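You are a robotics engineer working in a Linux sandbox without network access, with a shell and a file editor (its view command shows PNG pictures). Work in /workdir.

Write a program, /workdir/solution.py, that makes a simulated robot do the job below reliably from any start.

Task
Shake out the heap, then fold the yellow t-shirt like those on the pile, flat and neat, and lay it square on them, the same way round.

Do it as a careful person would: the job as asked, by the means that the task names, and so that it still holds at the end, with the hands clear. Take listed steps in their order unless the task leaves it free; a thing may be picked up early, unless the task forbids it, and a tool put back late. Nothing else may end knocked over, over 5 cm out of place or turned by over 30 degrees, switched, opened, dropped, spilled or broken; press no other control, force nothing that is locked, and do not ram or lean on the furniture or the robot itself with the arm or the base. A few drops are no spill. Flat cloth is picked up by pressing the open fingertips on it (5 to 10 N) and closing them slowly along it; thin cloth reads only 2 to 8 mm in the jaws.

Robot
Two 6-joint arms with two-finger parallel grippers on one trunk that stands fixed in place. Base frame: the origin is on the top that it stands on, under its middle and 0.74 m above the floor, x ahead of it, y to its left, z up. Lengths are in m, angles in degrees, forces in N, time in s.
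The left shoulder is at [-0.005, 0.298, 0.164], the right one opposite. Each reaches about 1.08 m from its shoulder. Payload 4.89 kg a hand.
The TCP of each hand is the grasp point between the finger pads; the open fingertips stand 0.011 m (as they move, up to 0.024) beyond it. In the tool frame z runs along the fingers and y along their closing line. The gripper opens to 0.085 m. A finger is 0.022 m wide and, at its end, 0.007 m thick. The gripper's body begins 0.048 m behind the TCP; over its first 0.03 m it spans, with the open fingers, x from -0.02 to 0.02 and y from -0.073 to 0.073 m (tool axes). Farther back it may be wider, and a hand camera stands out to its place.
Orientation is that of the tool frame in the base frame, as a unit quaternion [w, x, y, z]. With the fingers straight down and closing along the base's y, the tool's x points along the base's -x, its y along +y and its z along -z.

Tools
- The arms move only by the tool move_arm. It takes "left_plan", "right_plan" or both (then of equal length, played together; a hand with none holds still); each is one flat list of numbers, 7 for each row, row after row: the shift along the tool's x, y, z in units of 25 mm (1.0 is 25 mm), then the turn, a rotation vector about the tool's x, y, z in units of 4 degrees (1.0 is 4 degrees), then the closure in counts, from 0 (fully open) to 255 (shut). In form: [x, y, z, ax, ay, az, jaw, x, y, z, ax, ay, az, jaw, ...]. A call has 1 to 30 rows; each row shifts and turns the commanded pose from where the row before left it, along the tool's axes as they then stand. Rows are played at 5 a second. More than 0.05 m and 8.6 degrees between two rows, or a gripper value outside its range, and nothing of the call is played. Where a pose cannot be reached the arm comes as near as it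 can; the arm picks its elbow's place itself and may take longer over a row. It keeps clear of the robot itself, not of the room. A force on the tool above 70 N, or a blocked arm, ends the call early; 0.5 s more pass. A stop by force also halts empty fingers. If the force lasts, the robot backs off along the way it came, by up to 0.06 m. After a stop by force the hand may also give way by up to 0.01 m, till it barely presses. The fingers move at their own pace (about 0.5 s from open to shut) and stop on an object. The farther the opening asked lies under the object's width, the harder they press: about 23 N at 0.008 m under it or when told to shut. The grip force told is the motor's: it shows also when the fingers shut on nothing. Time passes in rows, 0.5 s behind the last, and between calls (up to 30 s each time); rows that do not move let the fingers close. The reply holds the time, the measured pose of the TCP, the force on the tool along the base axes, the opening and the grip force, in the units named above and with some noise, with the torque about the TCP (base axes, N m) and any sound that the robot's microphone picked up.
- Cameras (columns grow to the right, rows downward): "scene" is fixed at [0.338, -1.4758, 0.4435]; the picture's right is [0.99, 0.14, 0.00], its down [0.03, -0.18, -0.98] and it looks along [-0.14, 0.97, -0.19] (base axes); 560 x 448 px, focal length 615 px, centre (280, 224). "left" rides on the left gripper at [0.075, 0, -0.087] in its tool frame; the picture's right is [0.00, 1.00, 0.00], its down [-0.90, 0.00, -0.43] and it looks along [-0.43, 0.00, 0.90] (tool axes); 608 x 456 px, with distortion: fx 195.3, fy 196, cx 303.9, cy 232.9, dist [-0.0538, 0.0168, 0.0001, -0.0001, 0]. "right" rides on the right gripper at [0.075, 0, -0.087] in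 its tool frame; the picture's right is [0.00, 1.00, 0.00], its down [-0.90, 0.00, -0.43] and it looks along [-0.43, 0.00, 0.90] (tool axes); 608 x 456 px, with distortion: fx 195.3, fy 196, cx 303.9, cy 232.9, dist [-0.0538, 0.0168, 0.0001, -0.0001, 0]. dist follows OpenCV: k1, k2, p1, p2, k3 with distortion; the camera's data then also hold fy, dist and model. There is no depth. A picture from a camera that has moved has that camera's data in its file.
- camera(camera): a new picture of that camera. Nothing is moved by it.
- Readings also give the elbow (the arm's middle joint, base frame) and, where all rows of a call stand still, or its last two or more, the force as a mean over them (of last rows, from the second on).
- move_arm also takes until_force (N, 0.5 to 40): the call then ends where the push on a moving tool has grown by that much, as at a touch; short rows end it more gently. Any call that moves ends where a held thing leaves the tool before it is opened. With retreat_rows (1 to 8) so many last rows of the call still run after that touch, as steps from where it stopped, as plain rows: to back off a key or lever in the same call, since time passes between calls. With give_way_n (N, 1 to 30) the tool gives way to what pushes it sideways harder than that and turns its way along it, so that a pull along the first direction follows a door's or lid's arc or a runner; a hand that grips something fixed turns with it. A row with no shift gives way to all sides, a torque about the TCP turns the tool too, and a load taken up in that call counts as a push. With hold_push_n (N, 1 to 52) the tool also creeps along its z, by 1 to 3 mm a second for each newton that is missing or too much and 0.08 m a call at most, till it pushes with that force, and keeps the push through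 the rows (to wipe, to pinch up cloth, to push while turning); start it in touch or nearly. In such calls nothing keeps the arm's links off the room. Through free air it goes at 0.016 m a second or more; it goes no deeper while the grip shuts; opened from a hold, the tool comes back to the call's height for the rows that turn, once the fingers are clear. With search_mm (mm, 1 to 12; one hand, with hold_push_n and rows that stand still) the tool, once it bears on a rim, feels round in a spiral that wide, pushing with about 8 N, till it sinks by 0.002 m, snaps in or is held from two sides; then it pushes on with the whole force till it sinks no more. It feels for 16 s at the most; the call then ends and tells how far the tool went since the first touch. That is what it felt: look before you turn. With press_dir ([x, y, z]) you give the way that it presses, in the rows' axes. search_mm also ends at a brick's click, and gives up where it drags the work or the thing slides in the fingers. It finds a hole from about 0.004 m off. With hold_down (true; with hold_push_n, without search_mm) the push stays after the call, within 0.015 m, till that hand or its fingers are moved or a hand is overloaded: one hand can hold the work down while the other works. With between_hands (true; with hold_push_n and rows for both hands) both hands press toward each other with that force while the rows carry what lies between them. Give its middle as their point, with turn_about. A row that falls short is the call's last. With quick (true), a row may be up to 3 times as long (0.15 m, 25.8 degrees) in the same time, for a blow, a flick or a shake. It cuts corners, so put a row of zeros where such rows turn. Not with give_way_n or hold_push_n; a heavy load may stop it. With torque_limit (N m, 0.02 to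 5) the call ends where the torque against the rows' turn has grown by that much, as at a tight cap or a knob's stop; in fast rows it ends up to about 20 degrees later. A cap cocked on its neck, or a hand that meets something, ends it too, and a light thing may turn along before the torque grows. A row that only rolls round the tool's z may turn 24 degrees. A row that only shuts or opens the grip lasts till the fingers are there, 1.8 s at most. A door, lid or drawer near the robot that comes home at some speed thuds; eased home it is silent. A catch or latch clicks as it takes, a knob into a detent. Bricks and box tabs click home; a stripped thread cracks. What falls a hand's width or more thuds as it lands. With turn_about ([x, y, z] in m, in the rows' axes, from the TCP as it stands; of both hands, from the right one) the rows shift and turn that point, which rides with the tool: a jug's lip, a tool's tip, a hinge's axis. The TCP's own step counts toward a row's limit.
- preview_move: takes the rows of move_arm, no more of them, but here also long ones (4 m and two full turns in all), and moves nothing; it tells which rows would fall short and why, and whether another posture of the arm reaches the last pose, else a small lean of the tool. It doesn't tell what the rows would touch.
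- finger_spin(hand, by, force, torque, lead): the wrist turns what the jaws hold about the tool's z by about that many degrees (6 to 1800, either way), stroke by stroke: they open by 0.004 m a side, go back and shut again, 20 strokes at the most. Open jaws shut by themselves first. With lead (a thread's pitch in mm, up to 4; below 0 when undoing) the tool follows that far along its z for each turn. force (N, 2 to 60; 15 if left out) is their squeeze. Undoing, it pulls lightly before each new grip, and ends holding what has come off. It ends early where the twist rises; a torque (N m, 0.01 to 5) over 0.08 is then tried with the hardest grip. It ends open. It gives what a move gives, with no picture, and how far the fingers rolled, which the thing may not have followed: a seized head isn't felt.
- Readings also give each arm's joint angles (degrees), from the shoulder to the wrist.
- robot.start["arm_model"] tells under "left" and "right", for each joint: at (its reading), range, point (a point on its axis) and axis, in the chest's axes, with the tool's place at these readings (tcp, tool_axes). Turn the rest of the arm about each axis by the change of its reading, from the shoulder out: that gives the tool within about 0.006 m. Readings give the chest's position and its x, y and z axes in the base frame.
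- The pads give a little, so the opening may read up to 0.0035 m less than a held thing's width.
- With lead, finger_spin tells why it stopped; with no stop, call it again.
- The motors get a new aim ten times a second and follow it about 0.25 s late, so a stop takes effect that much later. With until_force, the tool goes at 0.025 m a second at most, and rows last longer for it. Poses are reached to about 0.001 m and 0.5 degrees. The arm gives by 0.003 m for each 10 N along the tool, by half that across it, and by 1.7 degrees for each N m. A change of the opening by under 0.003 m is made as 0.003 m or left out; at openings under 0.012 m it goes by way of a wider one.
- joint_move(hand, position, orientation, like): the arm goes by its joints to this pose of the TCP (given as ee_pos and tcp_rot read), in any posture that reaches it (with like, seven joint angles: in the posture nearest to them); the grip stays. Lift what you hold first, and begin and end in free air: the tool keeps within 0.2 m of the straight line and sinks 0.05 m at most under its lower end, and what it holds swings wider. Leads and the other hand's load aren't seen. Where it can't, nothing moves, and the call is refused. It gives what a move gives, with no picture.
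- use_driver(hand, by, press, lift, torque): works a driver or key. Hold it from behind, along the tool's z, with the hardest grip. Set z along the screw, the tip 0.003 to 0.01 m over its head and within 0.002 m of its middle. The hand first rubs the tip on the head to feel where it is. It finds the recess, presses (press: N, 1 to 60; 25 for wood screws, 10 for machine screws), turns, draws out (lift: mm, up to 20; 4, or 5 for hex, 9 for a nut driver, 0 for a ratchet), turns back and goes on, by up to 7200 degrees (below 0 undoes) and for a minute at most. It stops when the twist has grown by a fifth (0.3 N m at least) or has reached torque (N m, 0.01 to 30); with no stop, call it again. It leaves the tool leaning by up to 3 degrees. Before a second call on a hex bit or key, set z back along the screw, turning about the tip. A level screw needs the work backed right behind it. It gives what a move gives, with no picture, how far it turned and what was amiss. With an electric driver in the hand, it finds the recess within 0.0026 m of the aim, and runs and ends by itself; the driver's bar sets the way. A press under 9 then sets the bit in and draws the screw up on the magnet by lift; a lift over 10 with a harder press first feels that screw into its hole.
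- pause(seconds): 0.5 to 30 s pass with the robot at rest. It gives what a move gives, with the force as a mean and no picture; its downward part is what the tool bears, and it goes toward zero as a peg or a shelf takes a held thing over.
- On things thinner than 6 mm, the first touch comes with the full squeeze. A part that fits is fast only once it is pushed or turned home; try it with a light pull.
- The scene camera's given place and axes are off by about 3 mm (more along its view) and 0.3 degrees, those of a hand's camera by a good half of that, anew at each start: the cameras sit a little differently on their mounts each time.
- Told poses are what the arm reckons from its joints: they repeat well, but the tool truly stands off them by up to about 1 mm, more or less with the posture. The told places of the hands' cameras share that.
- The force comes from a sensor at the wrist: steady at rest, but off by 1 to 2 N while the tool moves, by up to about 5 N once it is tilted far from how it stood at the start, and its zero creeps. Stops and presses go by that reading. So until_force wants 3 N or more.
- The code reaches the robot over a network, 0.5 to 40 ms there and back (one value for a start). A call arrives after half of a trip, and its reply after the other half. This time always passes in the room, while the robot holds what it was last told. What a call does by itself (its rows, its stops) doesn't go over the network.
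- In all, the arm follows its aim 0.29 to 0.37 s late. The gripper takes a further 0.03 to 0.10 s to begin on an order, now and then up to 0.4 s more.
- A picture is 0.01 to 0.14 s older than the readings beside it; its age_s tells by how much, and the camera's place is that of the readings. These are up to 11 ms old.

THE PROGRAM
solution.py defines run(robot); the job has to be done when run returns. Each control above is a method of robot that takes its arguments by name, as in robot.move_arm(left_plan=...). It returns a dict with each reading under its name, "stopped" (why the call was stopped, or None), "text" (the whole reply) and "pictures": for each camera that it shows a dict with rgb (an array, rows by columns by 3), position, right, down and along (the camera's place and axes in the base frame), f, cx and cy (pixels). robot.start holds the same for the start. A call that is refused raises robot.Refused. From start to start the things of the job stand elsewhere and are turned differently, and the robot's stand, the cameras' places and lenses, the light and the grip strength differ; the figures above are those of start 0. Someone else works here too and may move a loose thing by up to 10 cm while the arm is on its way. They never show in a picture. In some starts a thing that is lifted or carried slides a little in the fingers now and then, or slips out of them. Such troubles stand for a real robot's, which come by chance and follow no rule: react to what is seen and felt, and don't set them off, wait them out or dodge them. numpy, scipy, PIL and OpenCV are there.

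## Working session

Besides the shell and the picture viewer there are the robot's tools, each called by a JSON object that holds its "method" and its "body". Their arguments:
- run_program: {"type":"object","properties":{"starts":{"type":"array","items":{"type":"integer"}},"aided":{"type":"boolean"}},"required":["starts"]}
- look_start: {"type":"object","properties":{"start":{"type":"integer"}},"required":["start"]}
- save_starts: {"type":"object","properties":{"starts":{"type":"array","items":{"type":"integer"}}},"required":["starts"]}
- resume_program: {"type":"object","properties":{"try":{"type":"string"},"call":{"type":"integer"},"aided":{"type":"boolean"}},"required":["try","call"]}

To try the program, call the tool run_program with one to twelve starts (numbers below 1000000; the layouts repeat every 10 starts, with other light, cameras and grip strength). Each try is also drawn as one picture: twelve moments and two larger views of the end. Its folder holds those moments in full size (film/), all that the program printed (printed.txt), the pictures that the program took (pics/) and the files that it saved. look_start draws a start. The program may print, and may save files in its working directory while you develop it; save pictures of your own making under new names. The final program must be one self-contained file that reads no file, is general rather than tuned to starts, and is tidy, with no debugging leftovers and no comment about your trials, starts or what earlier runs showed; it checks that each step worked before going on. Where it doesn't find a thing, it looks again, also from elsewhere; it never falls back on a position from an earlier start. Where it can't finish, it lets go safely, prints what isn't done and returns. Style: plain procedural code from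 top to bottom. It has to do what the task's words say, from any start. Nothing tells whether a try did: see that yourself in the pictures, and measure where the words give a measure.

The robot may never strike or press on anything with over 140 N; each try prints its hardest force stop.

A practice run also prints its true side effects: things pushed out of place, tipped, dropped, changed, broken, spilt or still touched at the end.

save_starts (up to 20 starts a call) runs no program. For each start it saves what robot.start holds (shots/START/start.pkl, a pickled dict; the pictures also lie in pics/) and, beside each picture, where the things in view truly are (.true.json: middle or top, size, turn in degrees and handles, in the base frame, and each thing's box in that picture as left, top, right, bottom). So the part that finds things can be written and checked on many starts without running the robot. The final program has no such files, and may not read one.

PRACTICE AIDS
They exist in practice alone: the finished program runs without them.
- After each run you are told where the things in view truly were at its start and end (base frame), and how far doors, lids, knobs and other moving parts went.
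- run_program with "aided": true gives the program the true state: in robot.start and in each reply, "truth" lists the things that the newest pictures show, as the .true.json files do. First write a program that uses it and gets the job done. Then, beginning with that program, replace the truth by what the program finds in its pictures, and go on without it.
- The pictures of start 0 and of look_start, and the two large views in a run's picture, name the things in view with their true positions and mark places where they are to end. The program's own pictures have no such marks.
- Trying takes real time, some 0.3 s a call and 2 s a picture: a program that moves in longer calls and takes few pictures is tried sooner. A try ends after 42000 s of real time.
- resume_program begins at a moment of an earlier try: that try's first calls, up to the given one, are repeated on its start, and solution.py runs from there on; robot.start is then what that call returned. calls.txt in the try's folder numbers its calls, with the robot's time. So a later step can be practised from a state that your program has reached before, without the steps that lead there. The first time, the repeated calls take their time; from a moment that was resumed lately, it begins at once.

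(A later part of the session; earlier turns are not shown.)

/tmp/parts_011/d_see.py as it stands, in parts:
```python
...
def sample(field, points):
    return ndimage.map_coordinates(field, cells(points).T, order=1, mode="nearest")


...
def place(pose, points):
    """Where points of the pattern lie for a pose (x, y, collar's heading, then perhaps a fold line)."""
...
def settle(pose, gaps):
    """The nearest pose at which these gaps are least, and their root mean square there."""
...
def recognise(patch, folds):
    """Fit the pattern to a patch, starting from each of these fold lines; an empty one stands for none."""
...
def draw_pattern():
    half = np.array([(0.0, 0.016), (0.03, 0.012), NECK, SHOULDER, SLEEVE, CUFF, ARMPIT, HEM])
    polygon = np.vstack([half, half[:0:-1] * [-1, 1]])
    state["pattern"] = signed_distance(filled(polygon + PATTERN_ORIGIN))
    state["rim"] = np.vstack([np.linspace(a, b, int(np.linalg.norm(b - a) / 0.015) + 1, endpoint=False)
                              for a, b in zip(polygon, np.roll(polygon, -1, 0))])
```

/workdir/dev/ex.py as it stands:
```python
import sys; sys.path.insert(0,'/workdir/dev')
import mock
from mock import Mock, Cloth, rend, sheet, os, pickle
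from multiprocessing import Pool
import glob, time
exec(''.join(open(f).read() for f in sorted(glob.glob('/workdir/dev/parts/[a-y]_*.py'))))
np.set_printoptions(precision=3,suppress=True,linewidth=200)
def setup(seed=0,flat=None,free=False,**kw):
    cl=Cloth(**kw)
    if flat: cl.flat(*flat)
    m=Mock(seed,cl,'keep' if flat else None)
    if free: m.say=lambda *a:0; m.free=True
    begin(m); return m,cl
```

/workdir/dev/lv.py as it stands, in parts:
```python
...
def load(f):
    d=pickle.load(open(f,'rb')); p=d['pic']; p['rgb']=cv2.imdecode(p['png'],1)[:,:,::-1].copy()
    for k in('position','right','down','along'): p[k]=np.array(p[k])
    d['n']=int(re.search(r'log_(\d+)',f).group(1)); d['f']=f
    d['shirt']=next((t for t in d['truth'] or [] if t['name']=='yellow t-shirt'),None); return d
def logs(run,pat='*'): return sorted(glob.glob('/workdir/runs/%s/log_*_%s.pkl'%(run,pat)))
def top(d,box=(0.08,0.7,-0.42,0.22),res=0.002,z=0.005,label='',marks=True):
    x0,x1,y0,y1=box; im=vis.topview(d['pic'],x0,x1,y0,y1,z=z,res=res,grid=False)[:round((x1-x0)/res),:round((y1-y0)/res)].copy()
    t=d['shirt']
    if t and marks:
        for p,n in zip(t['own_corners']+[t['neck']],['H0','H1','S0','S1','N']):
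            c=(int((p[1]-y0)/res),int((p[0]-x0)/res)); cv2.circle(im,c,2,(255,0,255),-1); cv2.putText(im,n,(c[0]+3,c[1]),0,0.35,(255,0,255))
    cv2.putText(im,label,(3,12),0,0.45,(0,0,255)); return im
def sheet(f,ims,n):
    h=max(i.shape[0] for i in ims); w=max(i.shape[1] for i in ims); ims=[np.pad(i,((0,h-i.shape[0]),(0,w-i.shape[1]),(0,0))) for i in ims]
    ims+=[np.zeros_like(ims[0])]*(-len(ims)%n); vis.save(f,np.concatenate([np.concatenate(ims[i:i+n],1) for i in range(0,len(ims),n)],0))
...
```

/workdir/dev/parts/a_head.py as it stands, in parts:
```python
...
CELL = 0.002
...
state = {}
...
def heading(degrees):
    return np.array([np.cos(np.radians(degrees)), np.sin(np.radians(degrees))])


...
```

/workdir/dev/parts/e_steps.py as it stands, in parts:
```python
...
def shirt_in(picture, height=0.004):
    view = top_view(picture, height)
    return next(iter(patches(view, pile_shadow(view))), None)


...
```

View /tmp/c.png

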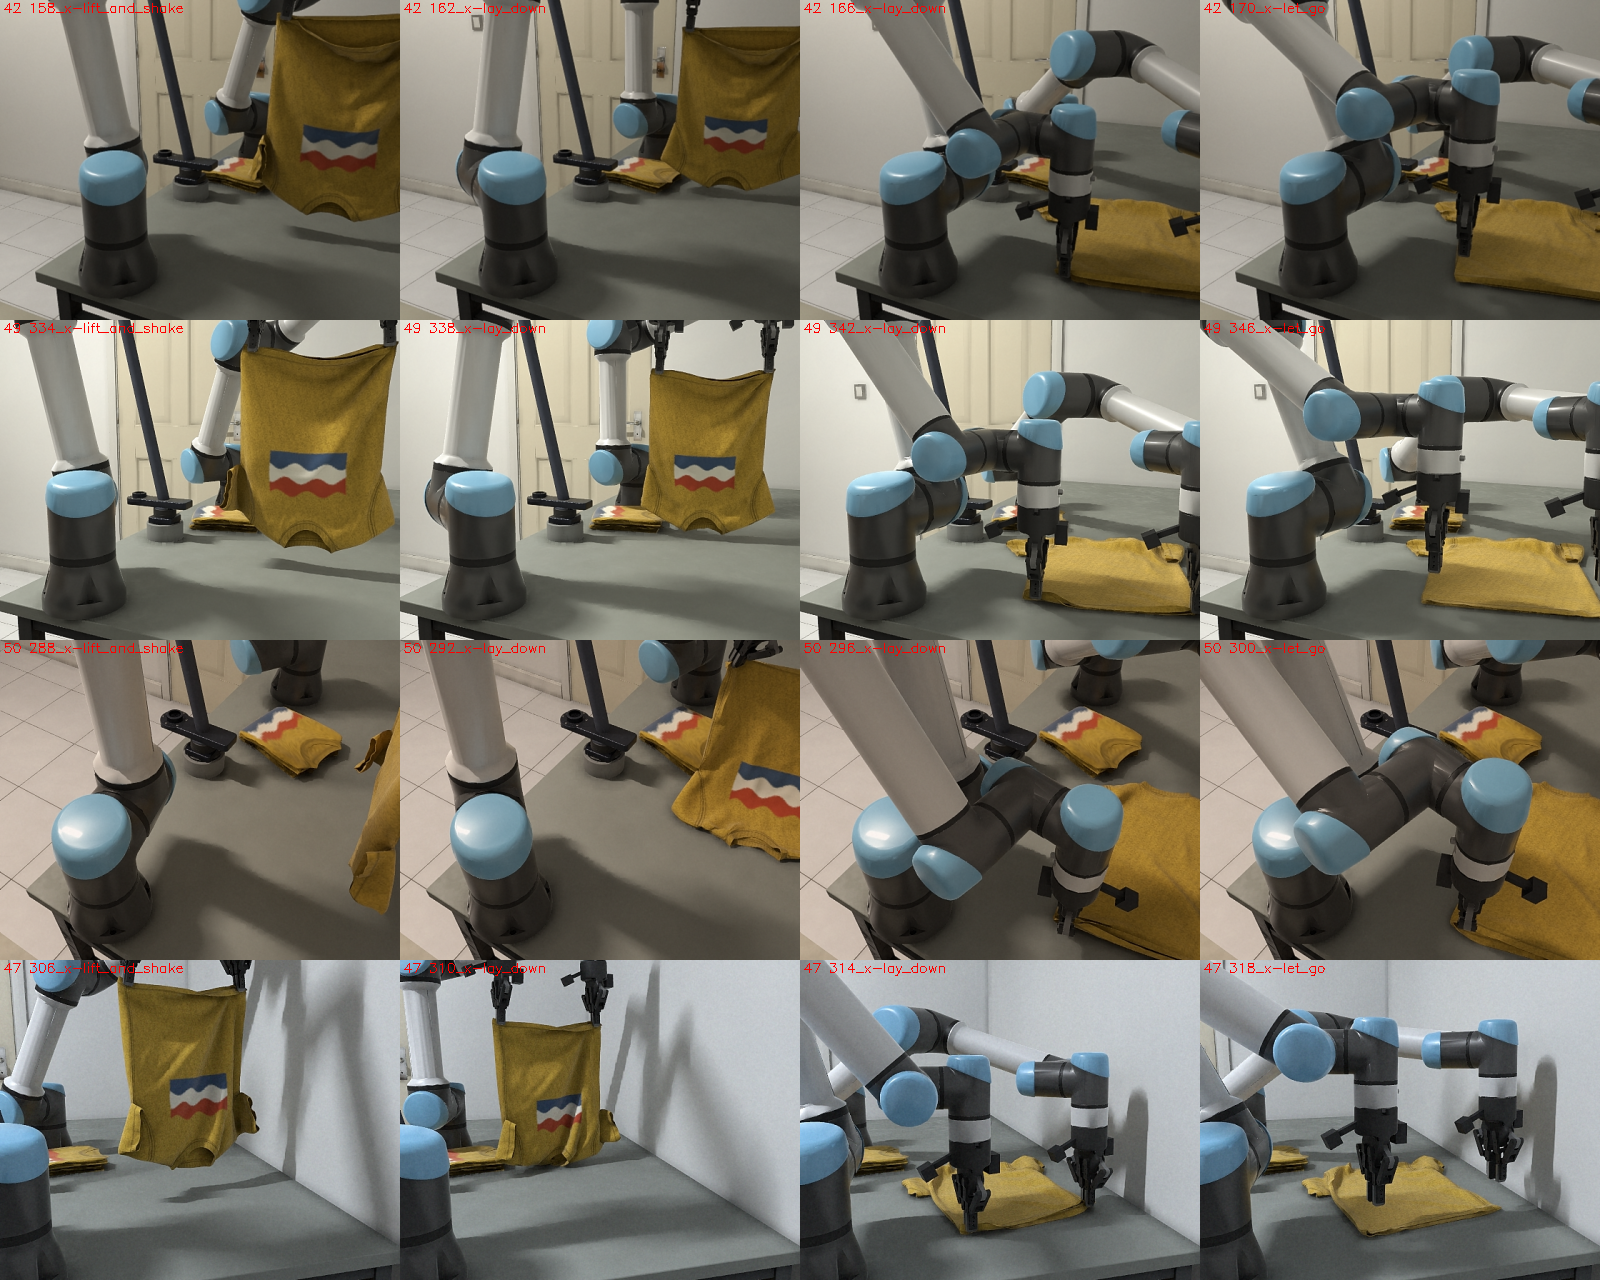

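```bash
cd /workdir/dev; cat > t22.py <<'E'
from lv import *
from ex import heading,bearing,unit,finger_reach
for s in (45,46,48,50,52,53):
    run='012_start%d'%s; fs=logs(run,'*'); i=[k for k,f in enumerate(fs) if 'draw_onto' in f][0]
    tr={int(m.group(1)):l for l in open('/workdir/runs/%s/trace.txt'%run) for m in [re.search(r'#(\d+) .*F \[',l)] if m}
    seen=set(); print(run)
    for f in fs[i-2:]:
        d=load(f); t=d['shirt']
        if not t or not any(k in f for k in ('x-draw','x-pinch','look')): continue
        n=max([k for k in tr if k<d['n']]); 
        if (n,'look' in f) in seen: continue
        seen.add((n,'look' in f))
        P=np.array([eval(x) for x in re.findall(r'[lr] (\[[^\]]*\])',tr[n])]); m=P.mean(0)-[0,0,0.024]
        H=np.array(t['own_corners'][:2]).mean(0); N=np.array(t['neck'])
        print('  ',f.split('/')[-1][4:-4].ljust(28),len(P),'tips',m.round(3),'hem',(H-m).round(3),'%.3f'%np.linalg.norm((H-m)),'neck',(N-m).round(3),'%.3f'%np.linalg.norm(N-m),'c',(t['centre']-m).round(3))
E
python t22.py | cut -c1-190
```

```text
012_start45
   230_x-pinch_left             2 tips [ 0.382 -0.134  0.008] hem [ 0.06  -0.148  0.004] 0.160 neck [ 0.07  -0.151 -0.   ] 0.166 c [ 0.032 -0.054  0.004]
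   233_x-draw_onto_pile_scene   2 tips [0.445 0.301 0.022] hem [ 0.057 -0.153 -0.009] 0.163 neck [ 0.066 -0.155 -0.014] 0.169 c [ 0.032 -0.056 -0.007]
   237_x-draw_onto_pile_scene   2 tips [0.039 0.145 0.055] hem [ 0.168  0.048 -0.004] 0.174 neck [ 0.161  0.054 -0.006] 0.169 c [ 0.064  0.031 -0.002]
   245_look_left                2 tips [0.019 0.141 0.116] hem [ 0.188  0.052 -0.065] 0.205 neck [ 0.177  0.06  -0.067] 0.198 c [ 0.081  0.036 -0.063]
   249_x-pinch_left             2 tips [0.    0.153 0.071] hem [ 0.207  0.04  -0.02 ] 0.212 neck [ 0.196  0.048 -0.022] 0.203 c [ 0.1    0.024 -0.018]
   252_x-pinch_left             2 tips [0.    0.153 0.048] hem [0.207 0.04  0.003] 0.210 neck [0.196 0.048 0.001] 0.201 c [0.1   0.023 0.004]
   255_x-pinch_left             2 tips [0.001 0.152 0.049] hem [0.189 0.035 0.003] 0.192 neck [ 0.172  0.045 -0.001] 0.178 c [0.079 0.02  0.003]
   258_x-pinch_right            1 tips [0.013 0.082 0.062] hem [ 0.177  0.106 -0.01 ] 0.206 neck [ 0.16   0.115 -0.014] 0.197 c [ 0.068  0.091 -0.009]
   260_x-pinch_right            1 tips [0.013 0.082 0.064] hem [ 0.177  0.106 -0.012] 0.207 neck [ 0.16   0.115 -0.016] 0.198 c [ 0.068  0.091 -0.011]
   262_x-pinch_right            1 tips [0.013 0.083 0.044] hem [0.177 0.105 0.008] 0.206 neck [0.16  0.114 0.004] 0.196 c [0.068 0.09  0.008]
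   264_x-pinch_right            1 tips [0.013 0.083 0.05 ] hem [0.172 0.1   0.002] 0.199 neck [ 0.152  0.097 -0.002] 0.180 c [0.061 0.085 0.002]
   266_x-draw_onto_pile_scene   2 tips [0.371 0.21  0.278] hem [ 0.037  0.031 -0.19 ] 0.196 neck [ 0.041  0.032 -0.149] 0.158 c [ 0.017  0.019 -0.072]
   270_x-draw_onto_pile_scene   2 tips [0.036 0.157 0.054] hem [ 0.18   0.032 -0.042] 0.188 neck [ 0.153  0.032 -0.044] 0.162 c [ 0.073  0.019 -0.019]
   278_look_left                2 tips [0.016 0.152 0.115] hem [ 0.2    0.038 -0.104] 0.228 neck [ 0.172  0.036 -0.107] 0.205 c [ 0.092  0.024 -0.081]
012_start46
   270_x-pinch_left             2 tips [ 0.439 -0.131  0.009] hem [ 0.014 -0.176  0.003] 0.177 neck [ 0.037 -0.167  0.002] 0.171 c [ 0.006 -0.074  0.002]
   273_x-draw_onto_pile_scene   2 tips [0.455 0.259 0.022] hem [ 0.057 -0.173 -0.011] 0.182 neck [ 0.075 -0.155 -0.011] 0.172 c [ 0.025 -0.072 -0.009]
   277_x-draw_onto_pile_scene   2 tips [0.044 0.2   0.053] hem [ 0.185 -0.015 -0.01 ] 0.186 neck [ 0.175  0.014 -0.003] 0.176 c [ 0.079  0.002 -0.001]
   285_look_left                2 tips [0.04  0.181 0.136] hem [ 0.189  0.004 -0.095] 0.211 neck [ 0.179  0.033 -0.086] 0.201 c [ 0.083  0.021 -0.084]
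012_start48
   285_x-pinch_left             2 tips [ 0.419 -0.112  0.009] hem [ 0.024 -0.136  0.004] 0.139 neck [ 0.044 -0.193 -0.007] 0.198 c [ 0.019 -0.074  0.002]
   288_x-draw_onto_pile_scene   2 tips [0.397 0.166 0.024] hem [ 0.068 -0.126 -0.011] 0.143 neck [ 0.102 -0.175 -0.022] 0.204 c [ 0.046 -0.067 -0.01 ]
   292_x-draw_onto_pile_scene   2 tips [0.064 0.213 0.052] hem [ 0.124 -0.035  0.   ] 0.128 neck [ 0.169 -0.042 -0.028] 0.176 c [ 0.067 -0.004  0.001]
   300_look_left                2 tips [0.077 0.192 0.13 ] hem [ 0.111 -0.015 -0.077] 0.136 neck [ 0.156 -0.021 -0.107] 0.190 c [ 0.054  0.017 -0.077]
   304_x-pinch_right            1 tips [0.026 0.244 0.071] hem [ 0.162 -0.066 -0.018] 0.176 neck [ 0.207 -0.073 -0.048] 0.224 c [ 0.105 -0.036 -0.018]
   306_x-pinch_right            1 tips [0.026 0.244 0.04 ] hem [ 0.163 -0.067  0.012] 0.177 neck [ 0.207 -0.073 -0.018] 0.221 c [ 0.105 -0.036  0.011]
   308_x-pinch_right            1 tips [0.026 0.244 0.046] hem [ 0.147 -0.076  0.008] 0.166 neck [ 0.192 -0.087 -0.021] 0.212 c [ 0.09  -0.04   0.006]
   310_x-draw_onto_pile_scene   2 tips [0.308 0.461 0.305] hem [ 0.101 -0.357 -0.264] 0.455 neck [ 0.142 -0.393 -0.269] 0.497 c [ 0.137 -0.381 -0.174]
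   314_x-draw_onto_pile_scene   2 tips [0.112 0.533 0.201] hem [ 0.118 -0.361 -0.172] 0.417 neck [ 0.129 -0.399 -0.154] 0.447 c [ 0.055 -0.348 -0.15 ]
   321_look_left                1 tips [0.053 0.227 0.145] hem [ 0.176 -0.055 -0.119] 0.219 neck [ 0.19  -0.093 -0.103] 0.235 c [ 0.116 -0.043 -0.095]
012_start50
   450_x-pinch_left             2 tips [ 0.386 -0.121  0.009] hem [ 0.056 -0.142 -0.002] 0.153 neck [ 0.09  -0.164  0.003] 0.188 c [ 0.036 -0.067  0.004]
   453_x-draw_onto_pile_scene   2 tips [0.43  0.195 0.023] hem [ 0.06  -0.148 -0.016] 0.160 neck [ 0.094 -0.17  -0.012] 0.195 c [ 0.041 -0.072 -0.008]
   457_x-draw_onto_pile_scene   2 tips [0.058 0.188 0.053] hem [ 0.154 -0.025 -0.024] 0.158 neck [ 0.19  -0.005 -0.031] 0.193 c [ 0.081  0.001 -0.002]
   465_look_left                2 tips [0.058 0.173 0.139] hem [ 0.153 -0.01  -0.11 ] 0.189 neck [ 0.189  0.01  -0.117] 0.222 c [ 0.081  0.017 -0.088]
   469_x-pinch_right            1 tips [0.029 0.233 0.074] hem [ 0.182 -0.071 -0.045] 0.200 neck [ 0.218 -0.05  -0.052] 0.229 c [ 0.11  -0.043 -0.023]
   471_x-pinch_right            1 tips [0.028 0.234 0.043] hem [ 0.183 -0.072 -0.015] 0.197 neck [ 0.219 -0.051 -0.021] 0.226 c [ 0.111 -0.044  0.008]
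   473_x-pinch_right            1 tips [0.028 0.233 0.04 ] hem [ 0.182 -0.071 -0.012] 0.196 neck [ 0.218 -0.05  -0.018] 0.225 c [ 0.11  -0.042  0.01 ]
   475_x-pinch_right            1 tips [0.029 0.233 0.055] hem [ 0.182 -0.07  -0.026] 0.197 neck [ 0.218 -0.05  -0.033] 0.226 c [ 0.109 -0.042 -0.004]
   477_x-pinch_right            1 tips [0.029 0.234 0.068] hem [ 0.181 -0.072 -0.04 ] 0.199 neck [ 0.218 -0.051 -0.046] 0.228 c [ 0.109 -0.043 -0.017]
   479_x-pinch_right            1 tips [0.029 0.234 0.039] hem [ 0.181 -0.072 -0.011] 0.195 neck [ 0.218 -0.051 -0.017] 0.225 c [ 0.109 -0.043  0.012]
   481_x-pinch_right            1 tips [0.03  0.234 0.045] hem [ 0.165 -0.067 -0.017] 0.179 neck [ 0.198 -0.05  -0.022] 0.206 c [ 0.09  -0.036  0.006]
   483_x-draw_onto_pile_scene   2 tips [0.313 0.475 0.305] hem [ 0.11  -0.341 -0.27 ] 0.448 neck [ 0.192 -0.33  -0.261] 0.463 c [ 0.149 -0.35  -0.167]
   487_x-draw_onto_pile_scene   2 tips [0.114 0.522 0.201] hem [ 0.108 -0.326 -0.197] 0.396 neck [ 0.151 -0.33  -0.188] 0.409 c [ 0.056 -0.326 -0.163]
   494_look_left                1 tips [0.059 0.205 0.144] hem [ 0.163 -0.008 -0.142] 0.216 neck [ 0.209 -0.014 -0.138] 0.251 c [ 0.115 -0.009 -0.108]
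012_start52
   366_x-pinch_left             2 tips [ 0.419 -0.113  0.008] hem [ 0.036 -0.156  0.002] 0.160 neck [ 0.045 -0.17   0.002] 0.176 c [ 0.014 -0.064  0.004]
   369_x-draw_onto_pile_scene   2 tips [0.385 0.234 0.021] hem [ 0.078 -0.144 -0.012] 0.165 neck [ 0.09  -0.154 -0.011] 0.179 c [ 0.033 -0.058 -0.007]
   373_x-draw_onto_pile_scene   2 tips [0.007 0.184 0.053] hem [ 0.162 -0.016 -0.016] 0.164 neck [ 0.169 -0.014 -0.016] 0.171 c [ 0.066 -0.004 -0.001]
   381_look_left                2 tips [0.01  0.173 0.138] hem [ 0.159 -0.004 -0.102] 0.189 neck [ 0.166 -0.002 -0.104] 0.196 c [ 0.062  0.007 -0.086]
   385_x-pinch_left             2 tips [-0.021  0.193  0.071] hem [ 0.19  -0.024 -0.035] 0.195 neck [ 0.197 -0.022 -0.037] 0.202 c [ 0.093 -0.013 -0.019]
   388_x-pinch_left             2 tips [-0.021  0.193  0.056] hem [ 0.19  -0.024 -0.019] 0.192 neck [ 0.197 -0.022 -0.021] 0.199 c [ 0.093 -0.013 -0.005]
   391_x-pinch_left             2 tips [-0.021  0.193  0.051] hem [ 0.177 -0.034 -0.013] 0.181 neck [ 0.18  -0.032 -0.01 ] 0.183 c [ 0.076 -0.015 -0.   ]
   394_x-draw_onto_pile_scene   2 tips [0.315 0.168 0.273] hem [ 0.033  0.012 -0.191] 0.194 neck [ 0.051  0.003 -0.176] 0.183 c [ 0.015  0.004 -0.078]
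   398_x-draw_onto_pile_scene   2 tips [0.005 0.194 0.054] hem [ 0.173  0.003 -0.044] 0.178 neck [ 0.181 -0.016 -0.045] 0.187 c [ 0.078 -0.001 -0.022]
   406_look_left                2 tips [0.006 0.184 0.139] hem [ 0.171  0.013 -0.129] 0.214 neck [ 0.179 -0.006 -0.13 ] 0.221 c [ 0.077  0.009 -0.107]
012_start53
   276_x-pinch_left             2 tips [ 0.408 -0.115  0.008] hem [ 0.036 -0.163  0.003] 0.167 neck [ 0.045 -0.164  0.   ] 0.170 c [ 0.021 -0.061  0.004]
   279_x-draw_onto_pile_scene   2 tips [0.401 0.192 0.02 ] hem [ 0.09  -0.148 -0.009] 0.173 neck [ 0.099 -0.144 -0.012] 0.175 c [ 0.047 -0.051 -0.005]
   283_x-draw_onto_pile_scene   2 tips [0.046 0.208 0.052] hem [ 0.166 -0.029 -0.002] 0.169 neck [ 0.161 -0.02  -0.004] 0.163 c [0.064 0.003 0.001]
   291_look_left                2 tips [0.027 0.21  0.111] hem [ 0.177 -0.037 -0.06 ] 0.191 neck [ 0.172 -0.026 -0.063] 0.185 c [ 0.074  0.    -0.058]
   295_x-pinch_right            1 tips [0.002 0.236 0.071] hem [ 0.202 -0.063 -0.02 ] 0.213 neck [ 0.198 -0.053 -0.023] 0.206 c [ 0.099 -0.026 -0.018]
   297_x-pinch_right            1 tips [0.002 0.236 0.041] hem [ 0.202 -0.062  0.01 ] 0.212 neck [ 0.196 -0.052  0.007] 0.204 c [ 0.098 -0.025  0.012]
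   299_x-pinch_right            1 tips [0.004 0.236 0.046] hem [ 0.183 -0.077  0.005] 0.199 neck [ 0.173 -0.061  0.006] 0.184 c [ 0.08  -0.029  0.007]
   301_x-draw_onto_pile_scene   2 tips [0.302 0.477 0.306] hem [ 0.075 -0.331 -0.275] 0.436 neck [ 0.13  -0.365 -0.235] 0.453 c [ 0.127 -0.359 -0.151]
   305_x-draw_onto_pile_scene   2 tips [0.108 0.534 0.201] hem [ 0.106 -0.316 -0.199] 0.388 neck [ 0.112 -0.338 -0.185] 0.402 c [ 0.043 -0.321 -0.163]
   312_look_left                1 tips [0.026 0.234 0.115] hem [ 0.189 -0.016 -0.114] 0.221 neck [ 0.197 -0.038 -0.1  ] 0.225 c [ 0.128 -0.021 -0.078]
```

```bash
cd /workdir/dev; python - <<'E'
from lv import *
ims=[]
for s,ns in ((45,(267,268)),(52,(395,396))):
    for n in ns:
        d=load(glob.glob('/workdir/runs/012_start%d/log_%03d*'%(s,n))[0])
        ims.append(cv2.resize(d['pic']['rgb'],(400,300))); ims.append(top(d,(-0.1,0.5,-0.1,0.5),0.002,0.042,d['f'][-12:],False))
sheet('/tmp/c.png',ims,4)
for run in sorted(glob.glob('/workdir/runs/0[01][0-9]_*')):
    if run[-11:-8] not in('007','012'): continue
    last=None; out=[]
    for l in open(run+'/trace.txt') if glob.glob(run+'/trace.txt') else []:
        if '>> draw_onto' in l: break
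        m=re.search(r"#(\d+).*folded yellow t-shirt', 'centre': (\[[^\]]*0\.031\])",l)
        if m and m.group(2)!=last: out.append(m.group(1)+':'+m.group(2)); last=m.group(2)
    if len(out)>1: print(run[-11:],out[:5])
E
```

```text
012_start50 ['2:[0.151, 0.176, 0.031]', '440:[0.145, 0.182, 0.031]']
```

View /tmp/c.png

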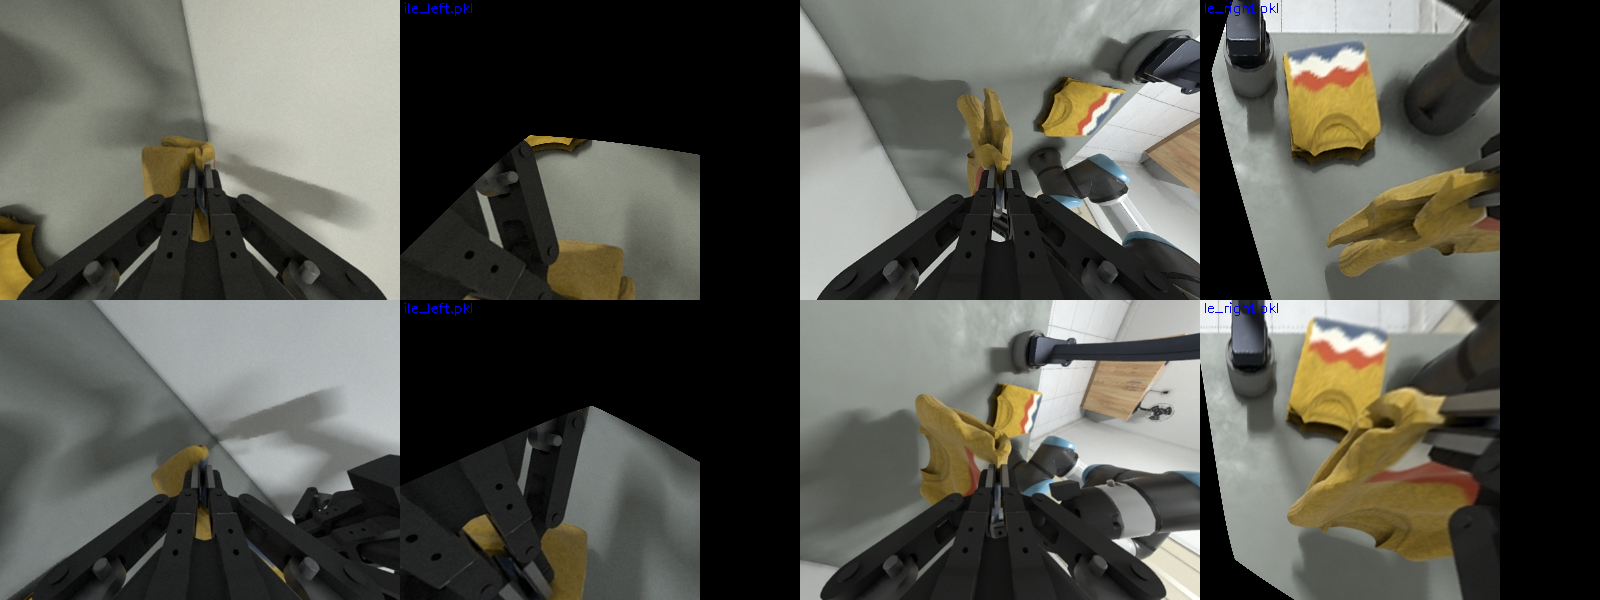

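```bash
cd /workdir/dev; cat > t23.py <<'E'
from lv import *
from ex import *
draw_pattern()
rim=state['rim']; body=rim[(rim[:,1]>0.21)|(abs(rim[:,0])<0.075)]
for f in pickle.load(open('/tmp/hem_%s.pkl'%sys.argv[1],'rb')):
    d=load(f); state['pile']=d['pile']; sh=shirt_in(d['pic']); p0,e0=recognise(sh,[()])
    p,e=settle(p0,lambda t:sample(sh['distance'],place(t,body)))
    g=lambda pts:1000*sample(sh['distance'],place(p,pts))
    loc=(sh['outline']-p[:2])@np.array([heading(p[2]-90),-heading(p[2])]).T
    pl=(sh['points']-p[:2])@np.array([heading(p[2]-90),-heading(p[2])]).T
    print(f.split('/')[-2][-2:],'#%d'%d['n'],p.round(3),'all %4.1f body %4.1f max %3.0f'%(e0*1000,e*1000,abs(g(body)).max()),'neck',g([(-.09,.017),(-.055,0),(0,.016),(.055,0),(.09,.017)]).round().astype(int),'shoulder',g([(-.125,.033),(-.16,.05),(.125,.033),(.16,.05)]).round().astype(int),'tips %.0f %.0f'%(1000*loc[:,0].min(),1000*loc[:,0].max()),'sleeve area %.0f %.0f'%(1e4*(pl[:,0]<-0.165).sum()*CELL**2,1e4*(pl[:,0]>0.165).sum()*CELL**2),'area %.4f'%sh['area'])
E
python t23.py 012
```

```text
42 #126 [  0.362   0.116 102.958] all 10.8 body  4.0 max   8 neck [-3 -5 -7 -1 -1] shoulder [-10 -12  -3  -4] tips -218 206 sleeve area 43 29 area 0.1405
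42 #174 [  0.358   0.115 102.657] all 10.8 body  7.6 max  32 neck [-7 -1 11 32 16] shoulder [-10 -11   5  -4] tips -241 203 sleeve area 66 29 area 0.1377
42 #222 [  0.363   0.113 102.629] all 10.3 body  5.3 max  11 neck [-7 -6 -9 -7 -5] shoulder [-11 -11  -6  -7] tips -212 209 sleeve area 40 36 area 0.1428
43 #332 [  0.359   0.111 102.632] all  8.8 body  5.4 max  14 neck [ -2   0 -13  -6  -3] shoulder [-4 -6  7 20] tips -242 201 sleeve area 67 25 area 0.1405
44 #303 [  0.372   0.123 101.85 ] all  8.7 body  5.4 max  11 neck [-9 -7 -8  0 -2] shoulder [-10 -12  -4  -8] tips -246 192 sleeve area 70 28 area 0.1447
44 #329 [  0.352   0.108 102.819] all  9.4 body  7.1 max  20 neck [ -4  -4 -19  -1  -4] shoulder [-2  0 -3 -2] tips -197 233 sleeve area 23 59 area 0.1405
45 #134 [  0.336   0.11  104.69 ] all 10.6 body  4.3 max  11 neck [-11  -3  -5   9   3] shoulder [-11 -10   1  -1] tips -205 203 sleeve area 31 33 area 0.1394
46 #134 [  0.384   0.13  100.07 ] all 10.8 body  3.9 max  10 neck [ 5  3 -5  1  0] shoulder [ 7  5  1 -1] tips -234 187 sleeve area 54 16 area 0.1359
46 #182 [  0.355   0.122 104.097] all 13.3 body  3.4 max   8 neck [ 6  4 -5  7  1] shoulder [14 22  0  0] tips -191 202 sleeve area 22 24 area 0.1309
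47 #104 [  0.365   0.111 101.841] all  8.5 body  5.9 max  18 neck [11 18  6  5 -3] shoulder [ -1 -10  -7  -6] tips -229 219 sleeve area 48 42 area 0.1390
47 #322 [  0.377   0.115 100.018] all 12.4 body  5.4 max  15 neck [  5   3 -15  10   3] shoulder [10  4  2 -3] tips -191 211 sleeve area 24 32 area 0.1337
48 #213 [ 0.391  0.123 97.49 ] all  5.4 body  3.9 max  10 neck [-2 -6 -8  5  1] shoulder [ -9 -13  -1  -3] tips -250 222 sleeve area 72 47 area 0.1443
49 #82 [  0.37    0.111 101.51 ] all  6.7 body  4.5 max  15 neck [ 4  9 -3  5 -2] shoulder [ -5 -11  -7 -11] tips -236 235 sleeve area 57 55 area 0.1430
49 #130 [  0.362   0.113 102.413] all  6.2 body  6.2 max  15 neck [ -4  -4 -14  -6 -10] shoulder [-11 -13 -11  -7] tips -244 236 sleeve area 68 51 area 0.1474
49 #178 [  0.354   0.114 102.818] all  5.4 body  7.4 max  17 neck [ -4  -7 -16 -10 -10] shoulder [-11 -14  -9  -8] tips -245 246 sleeve area 70 71 area 0.1505
49 #276 [ 0.387  0.115 99.259] all  8.3 body  5.2 max  10 neck [-8 -6 -2  6  2] shoulder [-7 -6  1 -6] tips -200 237 sleeve area 31 63 area 0.1431
49 #302 [  0.366   0.109 101.488] all 10.0 body  7.0 max  19 neck [  1  -1 -18  -5  -5] shoulder [ 2  6 -5 -3] tips -233 200 sleeve area 53 26 area 0.1392
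49 #350 [  0.357   0.115 102.286] all 11.0 body  6.4 max  18 neck [ -6  -3 -12  16  12] shoulder [-10 -10   2  -9] tips -247 195 sleeve area 69 22 area 0.1423
50 #126 [  0.368   0.119 101.719] all  9.1 body  5.8 max  26 neck [-7 -5 -3 26 18] shoulder [-6 -9 14 11] tips -250 194 sleeve area 77 26 area 0.1397
50 #304 [  0.36    0.119 102.424] all 11.2 body  5.4 max  12 neck [ -1  -1 -12  -3  -5] shoulder [ 2  8 -6 -6] tips -233 191 sleeve area 54 18 area 0.1389
50 #352 [  0.37    0.114 101.178] all 19.1 body  6.6 max  16 neck [ -4  -7 -15  -2  -6] shoulder [ 8 31 -7 -9] tips -178 189 sleeve area 4 17 area 0.1320
50 #378 [  0.375   0.115 100.295] all 12.7 body  4.6 max  12 neck [  0  -4 -11   2   0] shoulder [-1  2  0  0] tips -210 195 sleeve area 28 19 area 0.1352
51 #112 [  0.357   0.103 102.782] all  9.2 body  3.0 max   7 neck [ 2 -3 -4  2 -2] shoulder [-3 -5 -4 -5] tips -216 206 sleeve area 41 35 area 0.1395
52 #112 [  0.365   0.119 101.182] all  6.7 body  5.1 max  19 neck [ 1 -3 -8 19 11] shoulder [-3 -5  2 -3] tips -241 213 sleeve area 62 41 area 0.1414
52 #300 [ 0.38   0.12  99.541] all  3.7 body  3.8 max   9 neck [-1 -1 -9 -4 -4] shoulder [-2  2 -6 -6] tips -233 235 sleeve area 54 58 area 0.1427
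53 #188 [  0.296  -0.113 114.13 ] all 16.9 body 44.1 max 128 neck [-1 10 -6  9  6] shoulder [-1  1  3  0] tips -218 194 sleeve area 44 23 area 0.1243
```

```bash
cd /workdir/dev; ls; cat build.sh; wc -l parts/*; cat parts/a_head.py parts/b_plan.py
```

```text
arm.py
base.py
build.sh
cloth.py
e1.py
e2.py
e3.py
ex.py
exp.py
f1.py
f2.py
f3.py
f4.py
f5.py
fit.npy
full.py
g1.py
g2.py
g5.py
geo.py
geo2.py
geo3.py
geo4.py
jit.py
kin.py
l1.py
l2.py
l3.py
l4.py
l5.py
lab.py
lib1.py
lv.py
mock.py
mock0.py
mont.py
p1.py
p2.py
p3.py
parts
piles.npy
pr.py
rend.py
seg.py
sheet1.py
smoke.py
smoke2.py
stage.py
sub.py
t1.py
t10.py
t11.py
t12.py
t13.py
t14.py
t15.py
t16.py
t2.py
t20.py
t21.py
t22.py
t23.py
t3.py
t4.py
t5.py
t6.py
t7.py
t8.py
t9.py
v2.py
v3.py
v4.py
v5.py
v6.py
vis.py
z_a.py
z_dry.py
z_log.py
z_probe.py
#!/bin/sh
# build.sh [settings]: the program, with the practice log if settings are named
cd /workdir/dev; cat parts/[a-f]_*.py > ../solution.py
[ -n "$1" ] && cat $1 z_log.py >> ../solution.py
wc -l ../solution.py
   89 parts/a_head.py
  170 parts/b_plan.py
  156 parts/c_move.py
  207 parts/d_see.py
  430 parts/e_steps.py
   78 parts/f_run.py
 1130 total
"""Shake out a heaped t-shirt, fold it like those on the pile and lay it on them."""
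import itertools

import cv2
import numpy as np
from scipy import interpolate, ndimage, optimize, stats
from scipy.spatial.transform import Rotation

# Hand 0 is the left one, hand 1 the right one.  A pose is [x, y, z, yaw, lean, roll, gap]:
# the point between the fingertips, the turn about the vertical, the tilt along the closing
# line, the tilt about the closing line and the opening.
HANDS = ("left", "right")
SIDE = (1.0, -1.0)
UP = np.array([0.0, 0.0, 1.0])
FINGERS_DOWN = np.diag([-1.0, 1.0, -1.0])
WALL_X = 0.70

# The table's top as a grid of cells.
CELL = 0.002
GRID = np.stack(np.meshgrid(np.arange(-0.07, 0.696, CELL), np.arange(-0.47, 0.55, CELL), indexing="ij"), -1)
PILE_TOP = 0.042

# Half of the shirt's pattern: across from its middle, and down from the top of its collar.
NECK, SHOULDER, SLEEVE = (0.055, 0.0), (0.17, 0.055), (0.247, 0.11)
CUFF, ARMPIT, HEM = (0.197, 0.176), (0.16, 0.17), (0.153, 0.424)
FOLD_LINES = [(53, 0.2), (127, 0.2), (0, 0), (180, 0), (27, 0.046), (153, 0.046), (-90, -0.11)]
PATTERN_ORIGIN = np.array([0.3, -0.17])

# Where the shirt is spread for folding (x, y, the collar's heading), and how its edges are pinched.
SPREAD_POSE = np.array([0.365, 0.11, 102.0])
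GAP, BITE, PRESS, STROKE, LAY_HEIGHT = 0.04, 0.025, 0.001, 0.025, 0.008
LONG_SPAN, DRAPE = 0.435, 0.2
ROUNDS, PATIENCE = 18, 700
SIDE_ALLOWANCE, HALF_ALLOWANCE = 0.022, 0.026
SQUARE = 0.016
TRAIL, PACKET_GAP, PACKET_BITE, PACKET_LEAD, PACKET_STROKE = 0.15, 0.06, 0.01, 0.02, 0.0
PACKET_LANES = [(0.072, -0.072), (0.055, -0.072), (0.072, -0.055)]

# The arms and the camera mast as capsules.
LINK_RADII = np.array([0.081, 0.09, 0.054, 0.078, 0.04, 0.057, 0.036, 0.038, 0.016, 0.018, 0.018, 0.009])
MAST = np.array([[[0.005, 0.0, 0.1], [-0.187, 0.007, 0.9]],
                 [[0.0, 0.003, 0.0], [0.0, 0.003, 0.018]],
                 [[-0.03, 0.0, 0.08], [0.0, 0.0, 0.08]]])
MAST_RADII = np.array([0.019, 0.063, 0.038])
ROOM = 0.035

# How far the planner may shift each number of a pose.
FIXED = (0, 0, 0, 0, 0, 0)
ON_CLOTH = (0, 0, 0, 0, 0, 6)
SET_DOWN = (0, 0, 0, 8, 8, 12)
CARRY = (0, 0, 0, 30, 25, 25)
LOOSE = (0.02, 0.02, 0.01, 30, 25, 25)
VIEW = (0.02, 0.02, 0.02, 10, 5, 5)
FREE = (0.08, 0.08, 0.05, 40, 25, 25)

state = {}


def unit(v):
    return v / (np.linalg.norm(v, axis=-1, keepdims=True) + 1e-12)


def dot(a, b):
    return np.einsum("...i,...i", a, b)


def heading(degrees):
    return np.array([np.cos(np.radians(degrees)), np.sin(np.radians(degrees))])


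def bearing(v):
    return np.degrees(np.arctan2(v[1], v[0]))


def wrap(degrees):
    return (degrees + 180) % 360 - 180


def nearest_way(axis, rough):
    """Of the two headings along an axis, the one that is nearer to the rough one."""
    return rough + wrap(2 * (axis - rough)) / 2


class Trouble(Exception):
    """A step did not work."""


class OutOfReach(Trouble):
    """The hands cannot get to where a step needs them."""


# ---------------------------------------------------------------- planning

def finger_reach(gap):
    """How far the fingertips stand beyond the TCP at this opening."""
    return np.sqrt(0.0568 ** 2 - (gap / 2 - 0.0054) ** 2) - 0.0325


def tool_frame(poses):
    """TCP positions and rotation matrices of poses."""
    angles = poses[..., [3, 5, 4]].reshape(-1, 3)
    turn = Rotation.from_euler("ZYX", angles, degrees=True).as_matrix() @ FINGERS_DOWN
    turn = turn.reshape(poses.shape[:-1] + (3, 3))
    return poses[..., :3] - turn[..., 2] * finger_reach(poses[..., 6:]), turn


def arm_links(hand, poses):
    """The ends of an arm's links, and how far it is from the limits of its joints."""
    tcp, turn = tool_frame(poses)
    x, y, z = turn[..., 0], turn[..., 1], turn[..., 2]
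    base = np.array([0.06, 0.42 * SIDE[hand], 0.164]) + 0 * tcp
    wrist = tcp - 0.242 * z
    out = wrist - base
    radius = np.hypot(out[..., 0], out[..., 1])
    pan = np.arctan2(out[..., 1], out[..., 0]) + SIDE[hand] * np.arcsin(np.minimum(0.134 / radius, 1))
    inward = SIDE[hand] * np.stack([np.sin(pan), -np.cos(pan), 0 * pan], -1)
    crossed = SIDE[hand] * np.cross(inward, z)
    back = -unit(crossed)
    knuckle = wrist + 0.1 * back
    forearm_end = knuckle - 0.134 * inward
    span = np.linalg.norm(forearm_end - base, axis=-1, keepdims=True)
    way = (forearm_end - base) / span
    along = (0.425 ** 2 - 0.392 ** 2 + span ** 2) / (2 * span)
    rise = np.sqrt(np.maximum(0.425 ** 2 - along ** 2, 0))
    elbow = base + way * along + rise * SIDE[hand] * np.cross(inward, way)
    spread, tips = (0.035 + 0.4 * poses[..., 6:]) * y, (0.002 + 0.5 * poses[..., 6:]) * y
    links = [(base * [1, 1, 0], base + 0.019 * UP), (base + 0.012 * inward, base + 0.14 * inward),
             (base + 0.139 * inward, elbow + 0.139 * inward), (elbow + 0.179 * inward, elbow + 0.023 * inward),
             (elbow, forearm_end), (forearm_end, forearm_end + 0.109 * inward), (knuckle + 0.031 * back, wrist),
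             (wrist - 0.029 * z, tcp - 0.119 * z), (tcp + 0.079 * x - 0.1 * z, tcp + 0.06 * x - 0.11 * z),
             (tcp - 0.042 * x - 0.093 * z + 0.01 * y, tcp - 0.042 * x - 0.093 * z - 0.01 * y),
             (tcp - 0.064 * z + spread, tcp - 0.064 * z - spread), (tcp + 0.012 * z + tips, tcp + 0.012 * z - tips)]
    twist = np.degrees(pan) - poses[..., 3]
    spin = twist + wrap(np.degrees(np.arctan2(dot(np.cross(back, x), z), dot(back, x))) - twist)
    limits = [0.812 - span[..., 0], span[..., 0] - 0.15, radius - 0.135,
              0.3 * (np.linalg.norm(crossed, axis=-1) - 0.2), 0.003 * (175 - np.abs(spin))]
    return np.stack([np.stack(link, -2) for link in links], -3), limits


def capsule_gaps(first, first_radii, second, second_radii):
    """For each capsule of the first set, the room between it and the second set."""
    u = first[..., :, None, 1, :] - first[..., :, None, 0, :]
    v = second[..., None, :, 1, :] - second[..., None, :, 0, :]
    w = first[..., :, None, 0, :] - second[..., None, :, 0, :]
    uu, uv, vv, uw, vw = dot(u, u), dot(u, v), dot(v, v), dot(u, w), dot(v, w)
    s = np.clip((uv * vw - vv * uw) / (uu * vv - uv * uv + 1e-12), 0, 1)
    t = np.clip((uv * s + vw) / vv, 0, 1)
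    s = np.clip((uv * t - uw) / uu, 0, 1)
    between = w + u * s[..., None] - v * t[..., None]
    return (np.sqrt(dot(between, between)) - second_radii).min(-1) - first_radii


def clearances(poses):
    """Room left, in metres, to everything that limits a pair of poses; more is counted where less will do."""
    arms, room = [], []
    for hand in (0, 1):
        links, limits = arm_links(hand, poses[..., hand, :])
        arms.append(links)
        room += limits
        room.append(capsule_gaps(links[..., 2:, :, :], LINK_RADII[2:], MAST, MAST_RADII).min(-1) + 0.018)
        room.append(capsule_gaps(links[..., 5:, :, :], LINK_RADII[5:], links[..., :3, :, :], LINK_RADII[:3]).min(-1) + 0.018)
        room.append((WALL_X + 0.01 - links[..., 0].max(-1) - LINK_RADII).min(-1))
        room.append((links[..., 2:-1, :, 2].min(-1) - LINK_RADII[2:-1]).min(-1) + 0.02)
    between = capsule_gaps(arms[0], LINK_RADII, arms[1], LINK_RADII) + 0.006
    return np.concatenate([np.stack(room, -1), between], -1)


def plan(keys, freedom):
    """Shift the key poses within their freedom till the path between them is clear.

    Returns the new keys, the least clearance and the cost.
    """
    keys, freedom = np.array(keys, float), np.array(freedom, float)
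    size = np.abs(np.diff(keys, axis=0))[..., :6] / [0.06, 0.06, 0.06, 20, 12, 12]
    places = np.concatenate([[0]] + [i + np.linspace(0, 1, int(s.max()) + 2)[1:] for i, s in enumerate(size)])
    blend = np.maximum(1 - np.abs(places[:, None] - np.arange(len(keys))), 0)
    nudge = np.tile([0.001, 0.001, 0.001, 0.3, 0.3, 0.3], 2)
    probes = np.pad(np.vstack([np.zeros(12), np.diag(nudge)]).reshape(13, 1, 2, 6), [(0, 0)] * 3 + [(0, 1)])
    index = np.arange(len(keys))
    smooth = np.linalg.cholesky(0.8 ** np.abs(index[:, None] - index))
    basis = np.einsum("kc,kj->kjc", freedom.reshape(-1, 12), smooth)
    weights = np.zeros((len(keys), 12))
    best = None
    for _ in range(14):
        shifted = keys.copy()
        shifted[..., :6] += np.einsum("kjc,jc->kc", basis, weights).reshape(-1, 2, 6)
        room = clearances(np.einsum("sk,khc->shc", blend, shifted) + probes)
        lack = np.maximum(ROOM - room[0], 0) / 0.003
        cost = (lack ** 2).sum() + (weights ** 2).sum()
        if best is None or cost < best[2]:
            best = shifted, room[0].min(), cost
        if not lack.any():
            break
        sample, item = np.nonzero(lack)
        slope = (room[1:, sample, item] - room[0, sample, item]).T / nudge / 0.003
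        jacobian = np.einsum("mc,mk,kjc->mjc", slope, blend[sample], basis, optimize=True).reshape(len(sample), -1)
        normal = jacobian.T @ jacobian + 4 * np.eye(weights.size)
        step = np.linalg.solve(normal, jacobian.T @ lack[sample, item] - weights.ravel())
        weights += step.reshape(-1, 12) * 0.8 / max(0.8, np.abs(step).max())
    return best


def pose_at(point, z, yaw, lean=0.0, roll=0.0, gap=0.0):
    return np.array([point[0], point[1], z, yaw, lean, roll, gap])


def parked(hand, visited=None):
    """A pose out of the way, and farther off if the other hand visits places near this arm's foot."""
    if visited is not None and np.linalg.norm(visited[:, :2] - [0.06, 0.42 * SIDE[hand]], axis=1).min() < 0.4:
        return pose_at((0.17, 0.84 * SIDE[hand]), 0.35, 30 * SIDE[hand], gap=0.04)
    return pose_at((0.42, 0.54 * SIDE[hand]), 0.28, -25 * SIDE[hand], gap=0.04)


def variants(hand, stroke):
    """The same stroke of the fingertips with the hand either way round, within the wrist's turn."""
    found = []
    for sign in (1, -1):
        poses = np.array(stroke)
        poses[:, 3] += 90 * (1 - sign)
        poses[:, 4:6] *= sign
        if state["holding"][hand]:
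            poses[:, 3] += 360 * round((state["poses"][hand, 3] - poses[0, 3]) / 360)
            if abs(poses[0, 3] - state["poses"][hand, 3]) <= 90:
                poses[0] = state["poses"][hand]
                return [poses]
        else:
            middle = (poses[:, 3].max() + poses[:, 3].min()) / 2 + 45 * SIDE[hand]
            poses[:, 3] += wrap(middle) - middle
            found.append(poses)
    return found


def choose(options, freedom, either_way=True):
    """Plan the options, each a {hand: stroke}, till one is good; return it with its key poses.

    A hand without a stroke keeps out of the way, or stays where it is if it holds the shirt.
    """
    best = None
    for option in options:
        strokes, allowed = [], []
        for hand in (0, 1):
            if hand in option:
                strokes.append(variants(hand, option[hand]) if either_way else [option[hand]])
                allowed.append([FIXED if state["holding"][hand] else freedom[0]] + freedom[1:])
            elif state["holding"][hand]:
                strokes.append([[state["poses"][hand]] * len(freedom)])
                allowed.append([FIXED] * len(freedom))
            else:
                strokes.append([[parked(hand, np.array(option[1 - hand]))] * len(freedom)])
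                allowed.append([FREE] * len(freedom))
        for left, right in itertools.product(*strokes):
            keys, room, cost = plan(np.stack([left, right], 1), np.stack(allowed, 1))
            if best is None or cost < best[0]:
                best = cost, room, option, keys
        if best[0] < 8:
            break
    if best is None or best[1] < 0.02:
        raise OutOfReach("the hands cannot get there")
    return best[2], best[3]
```

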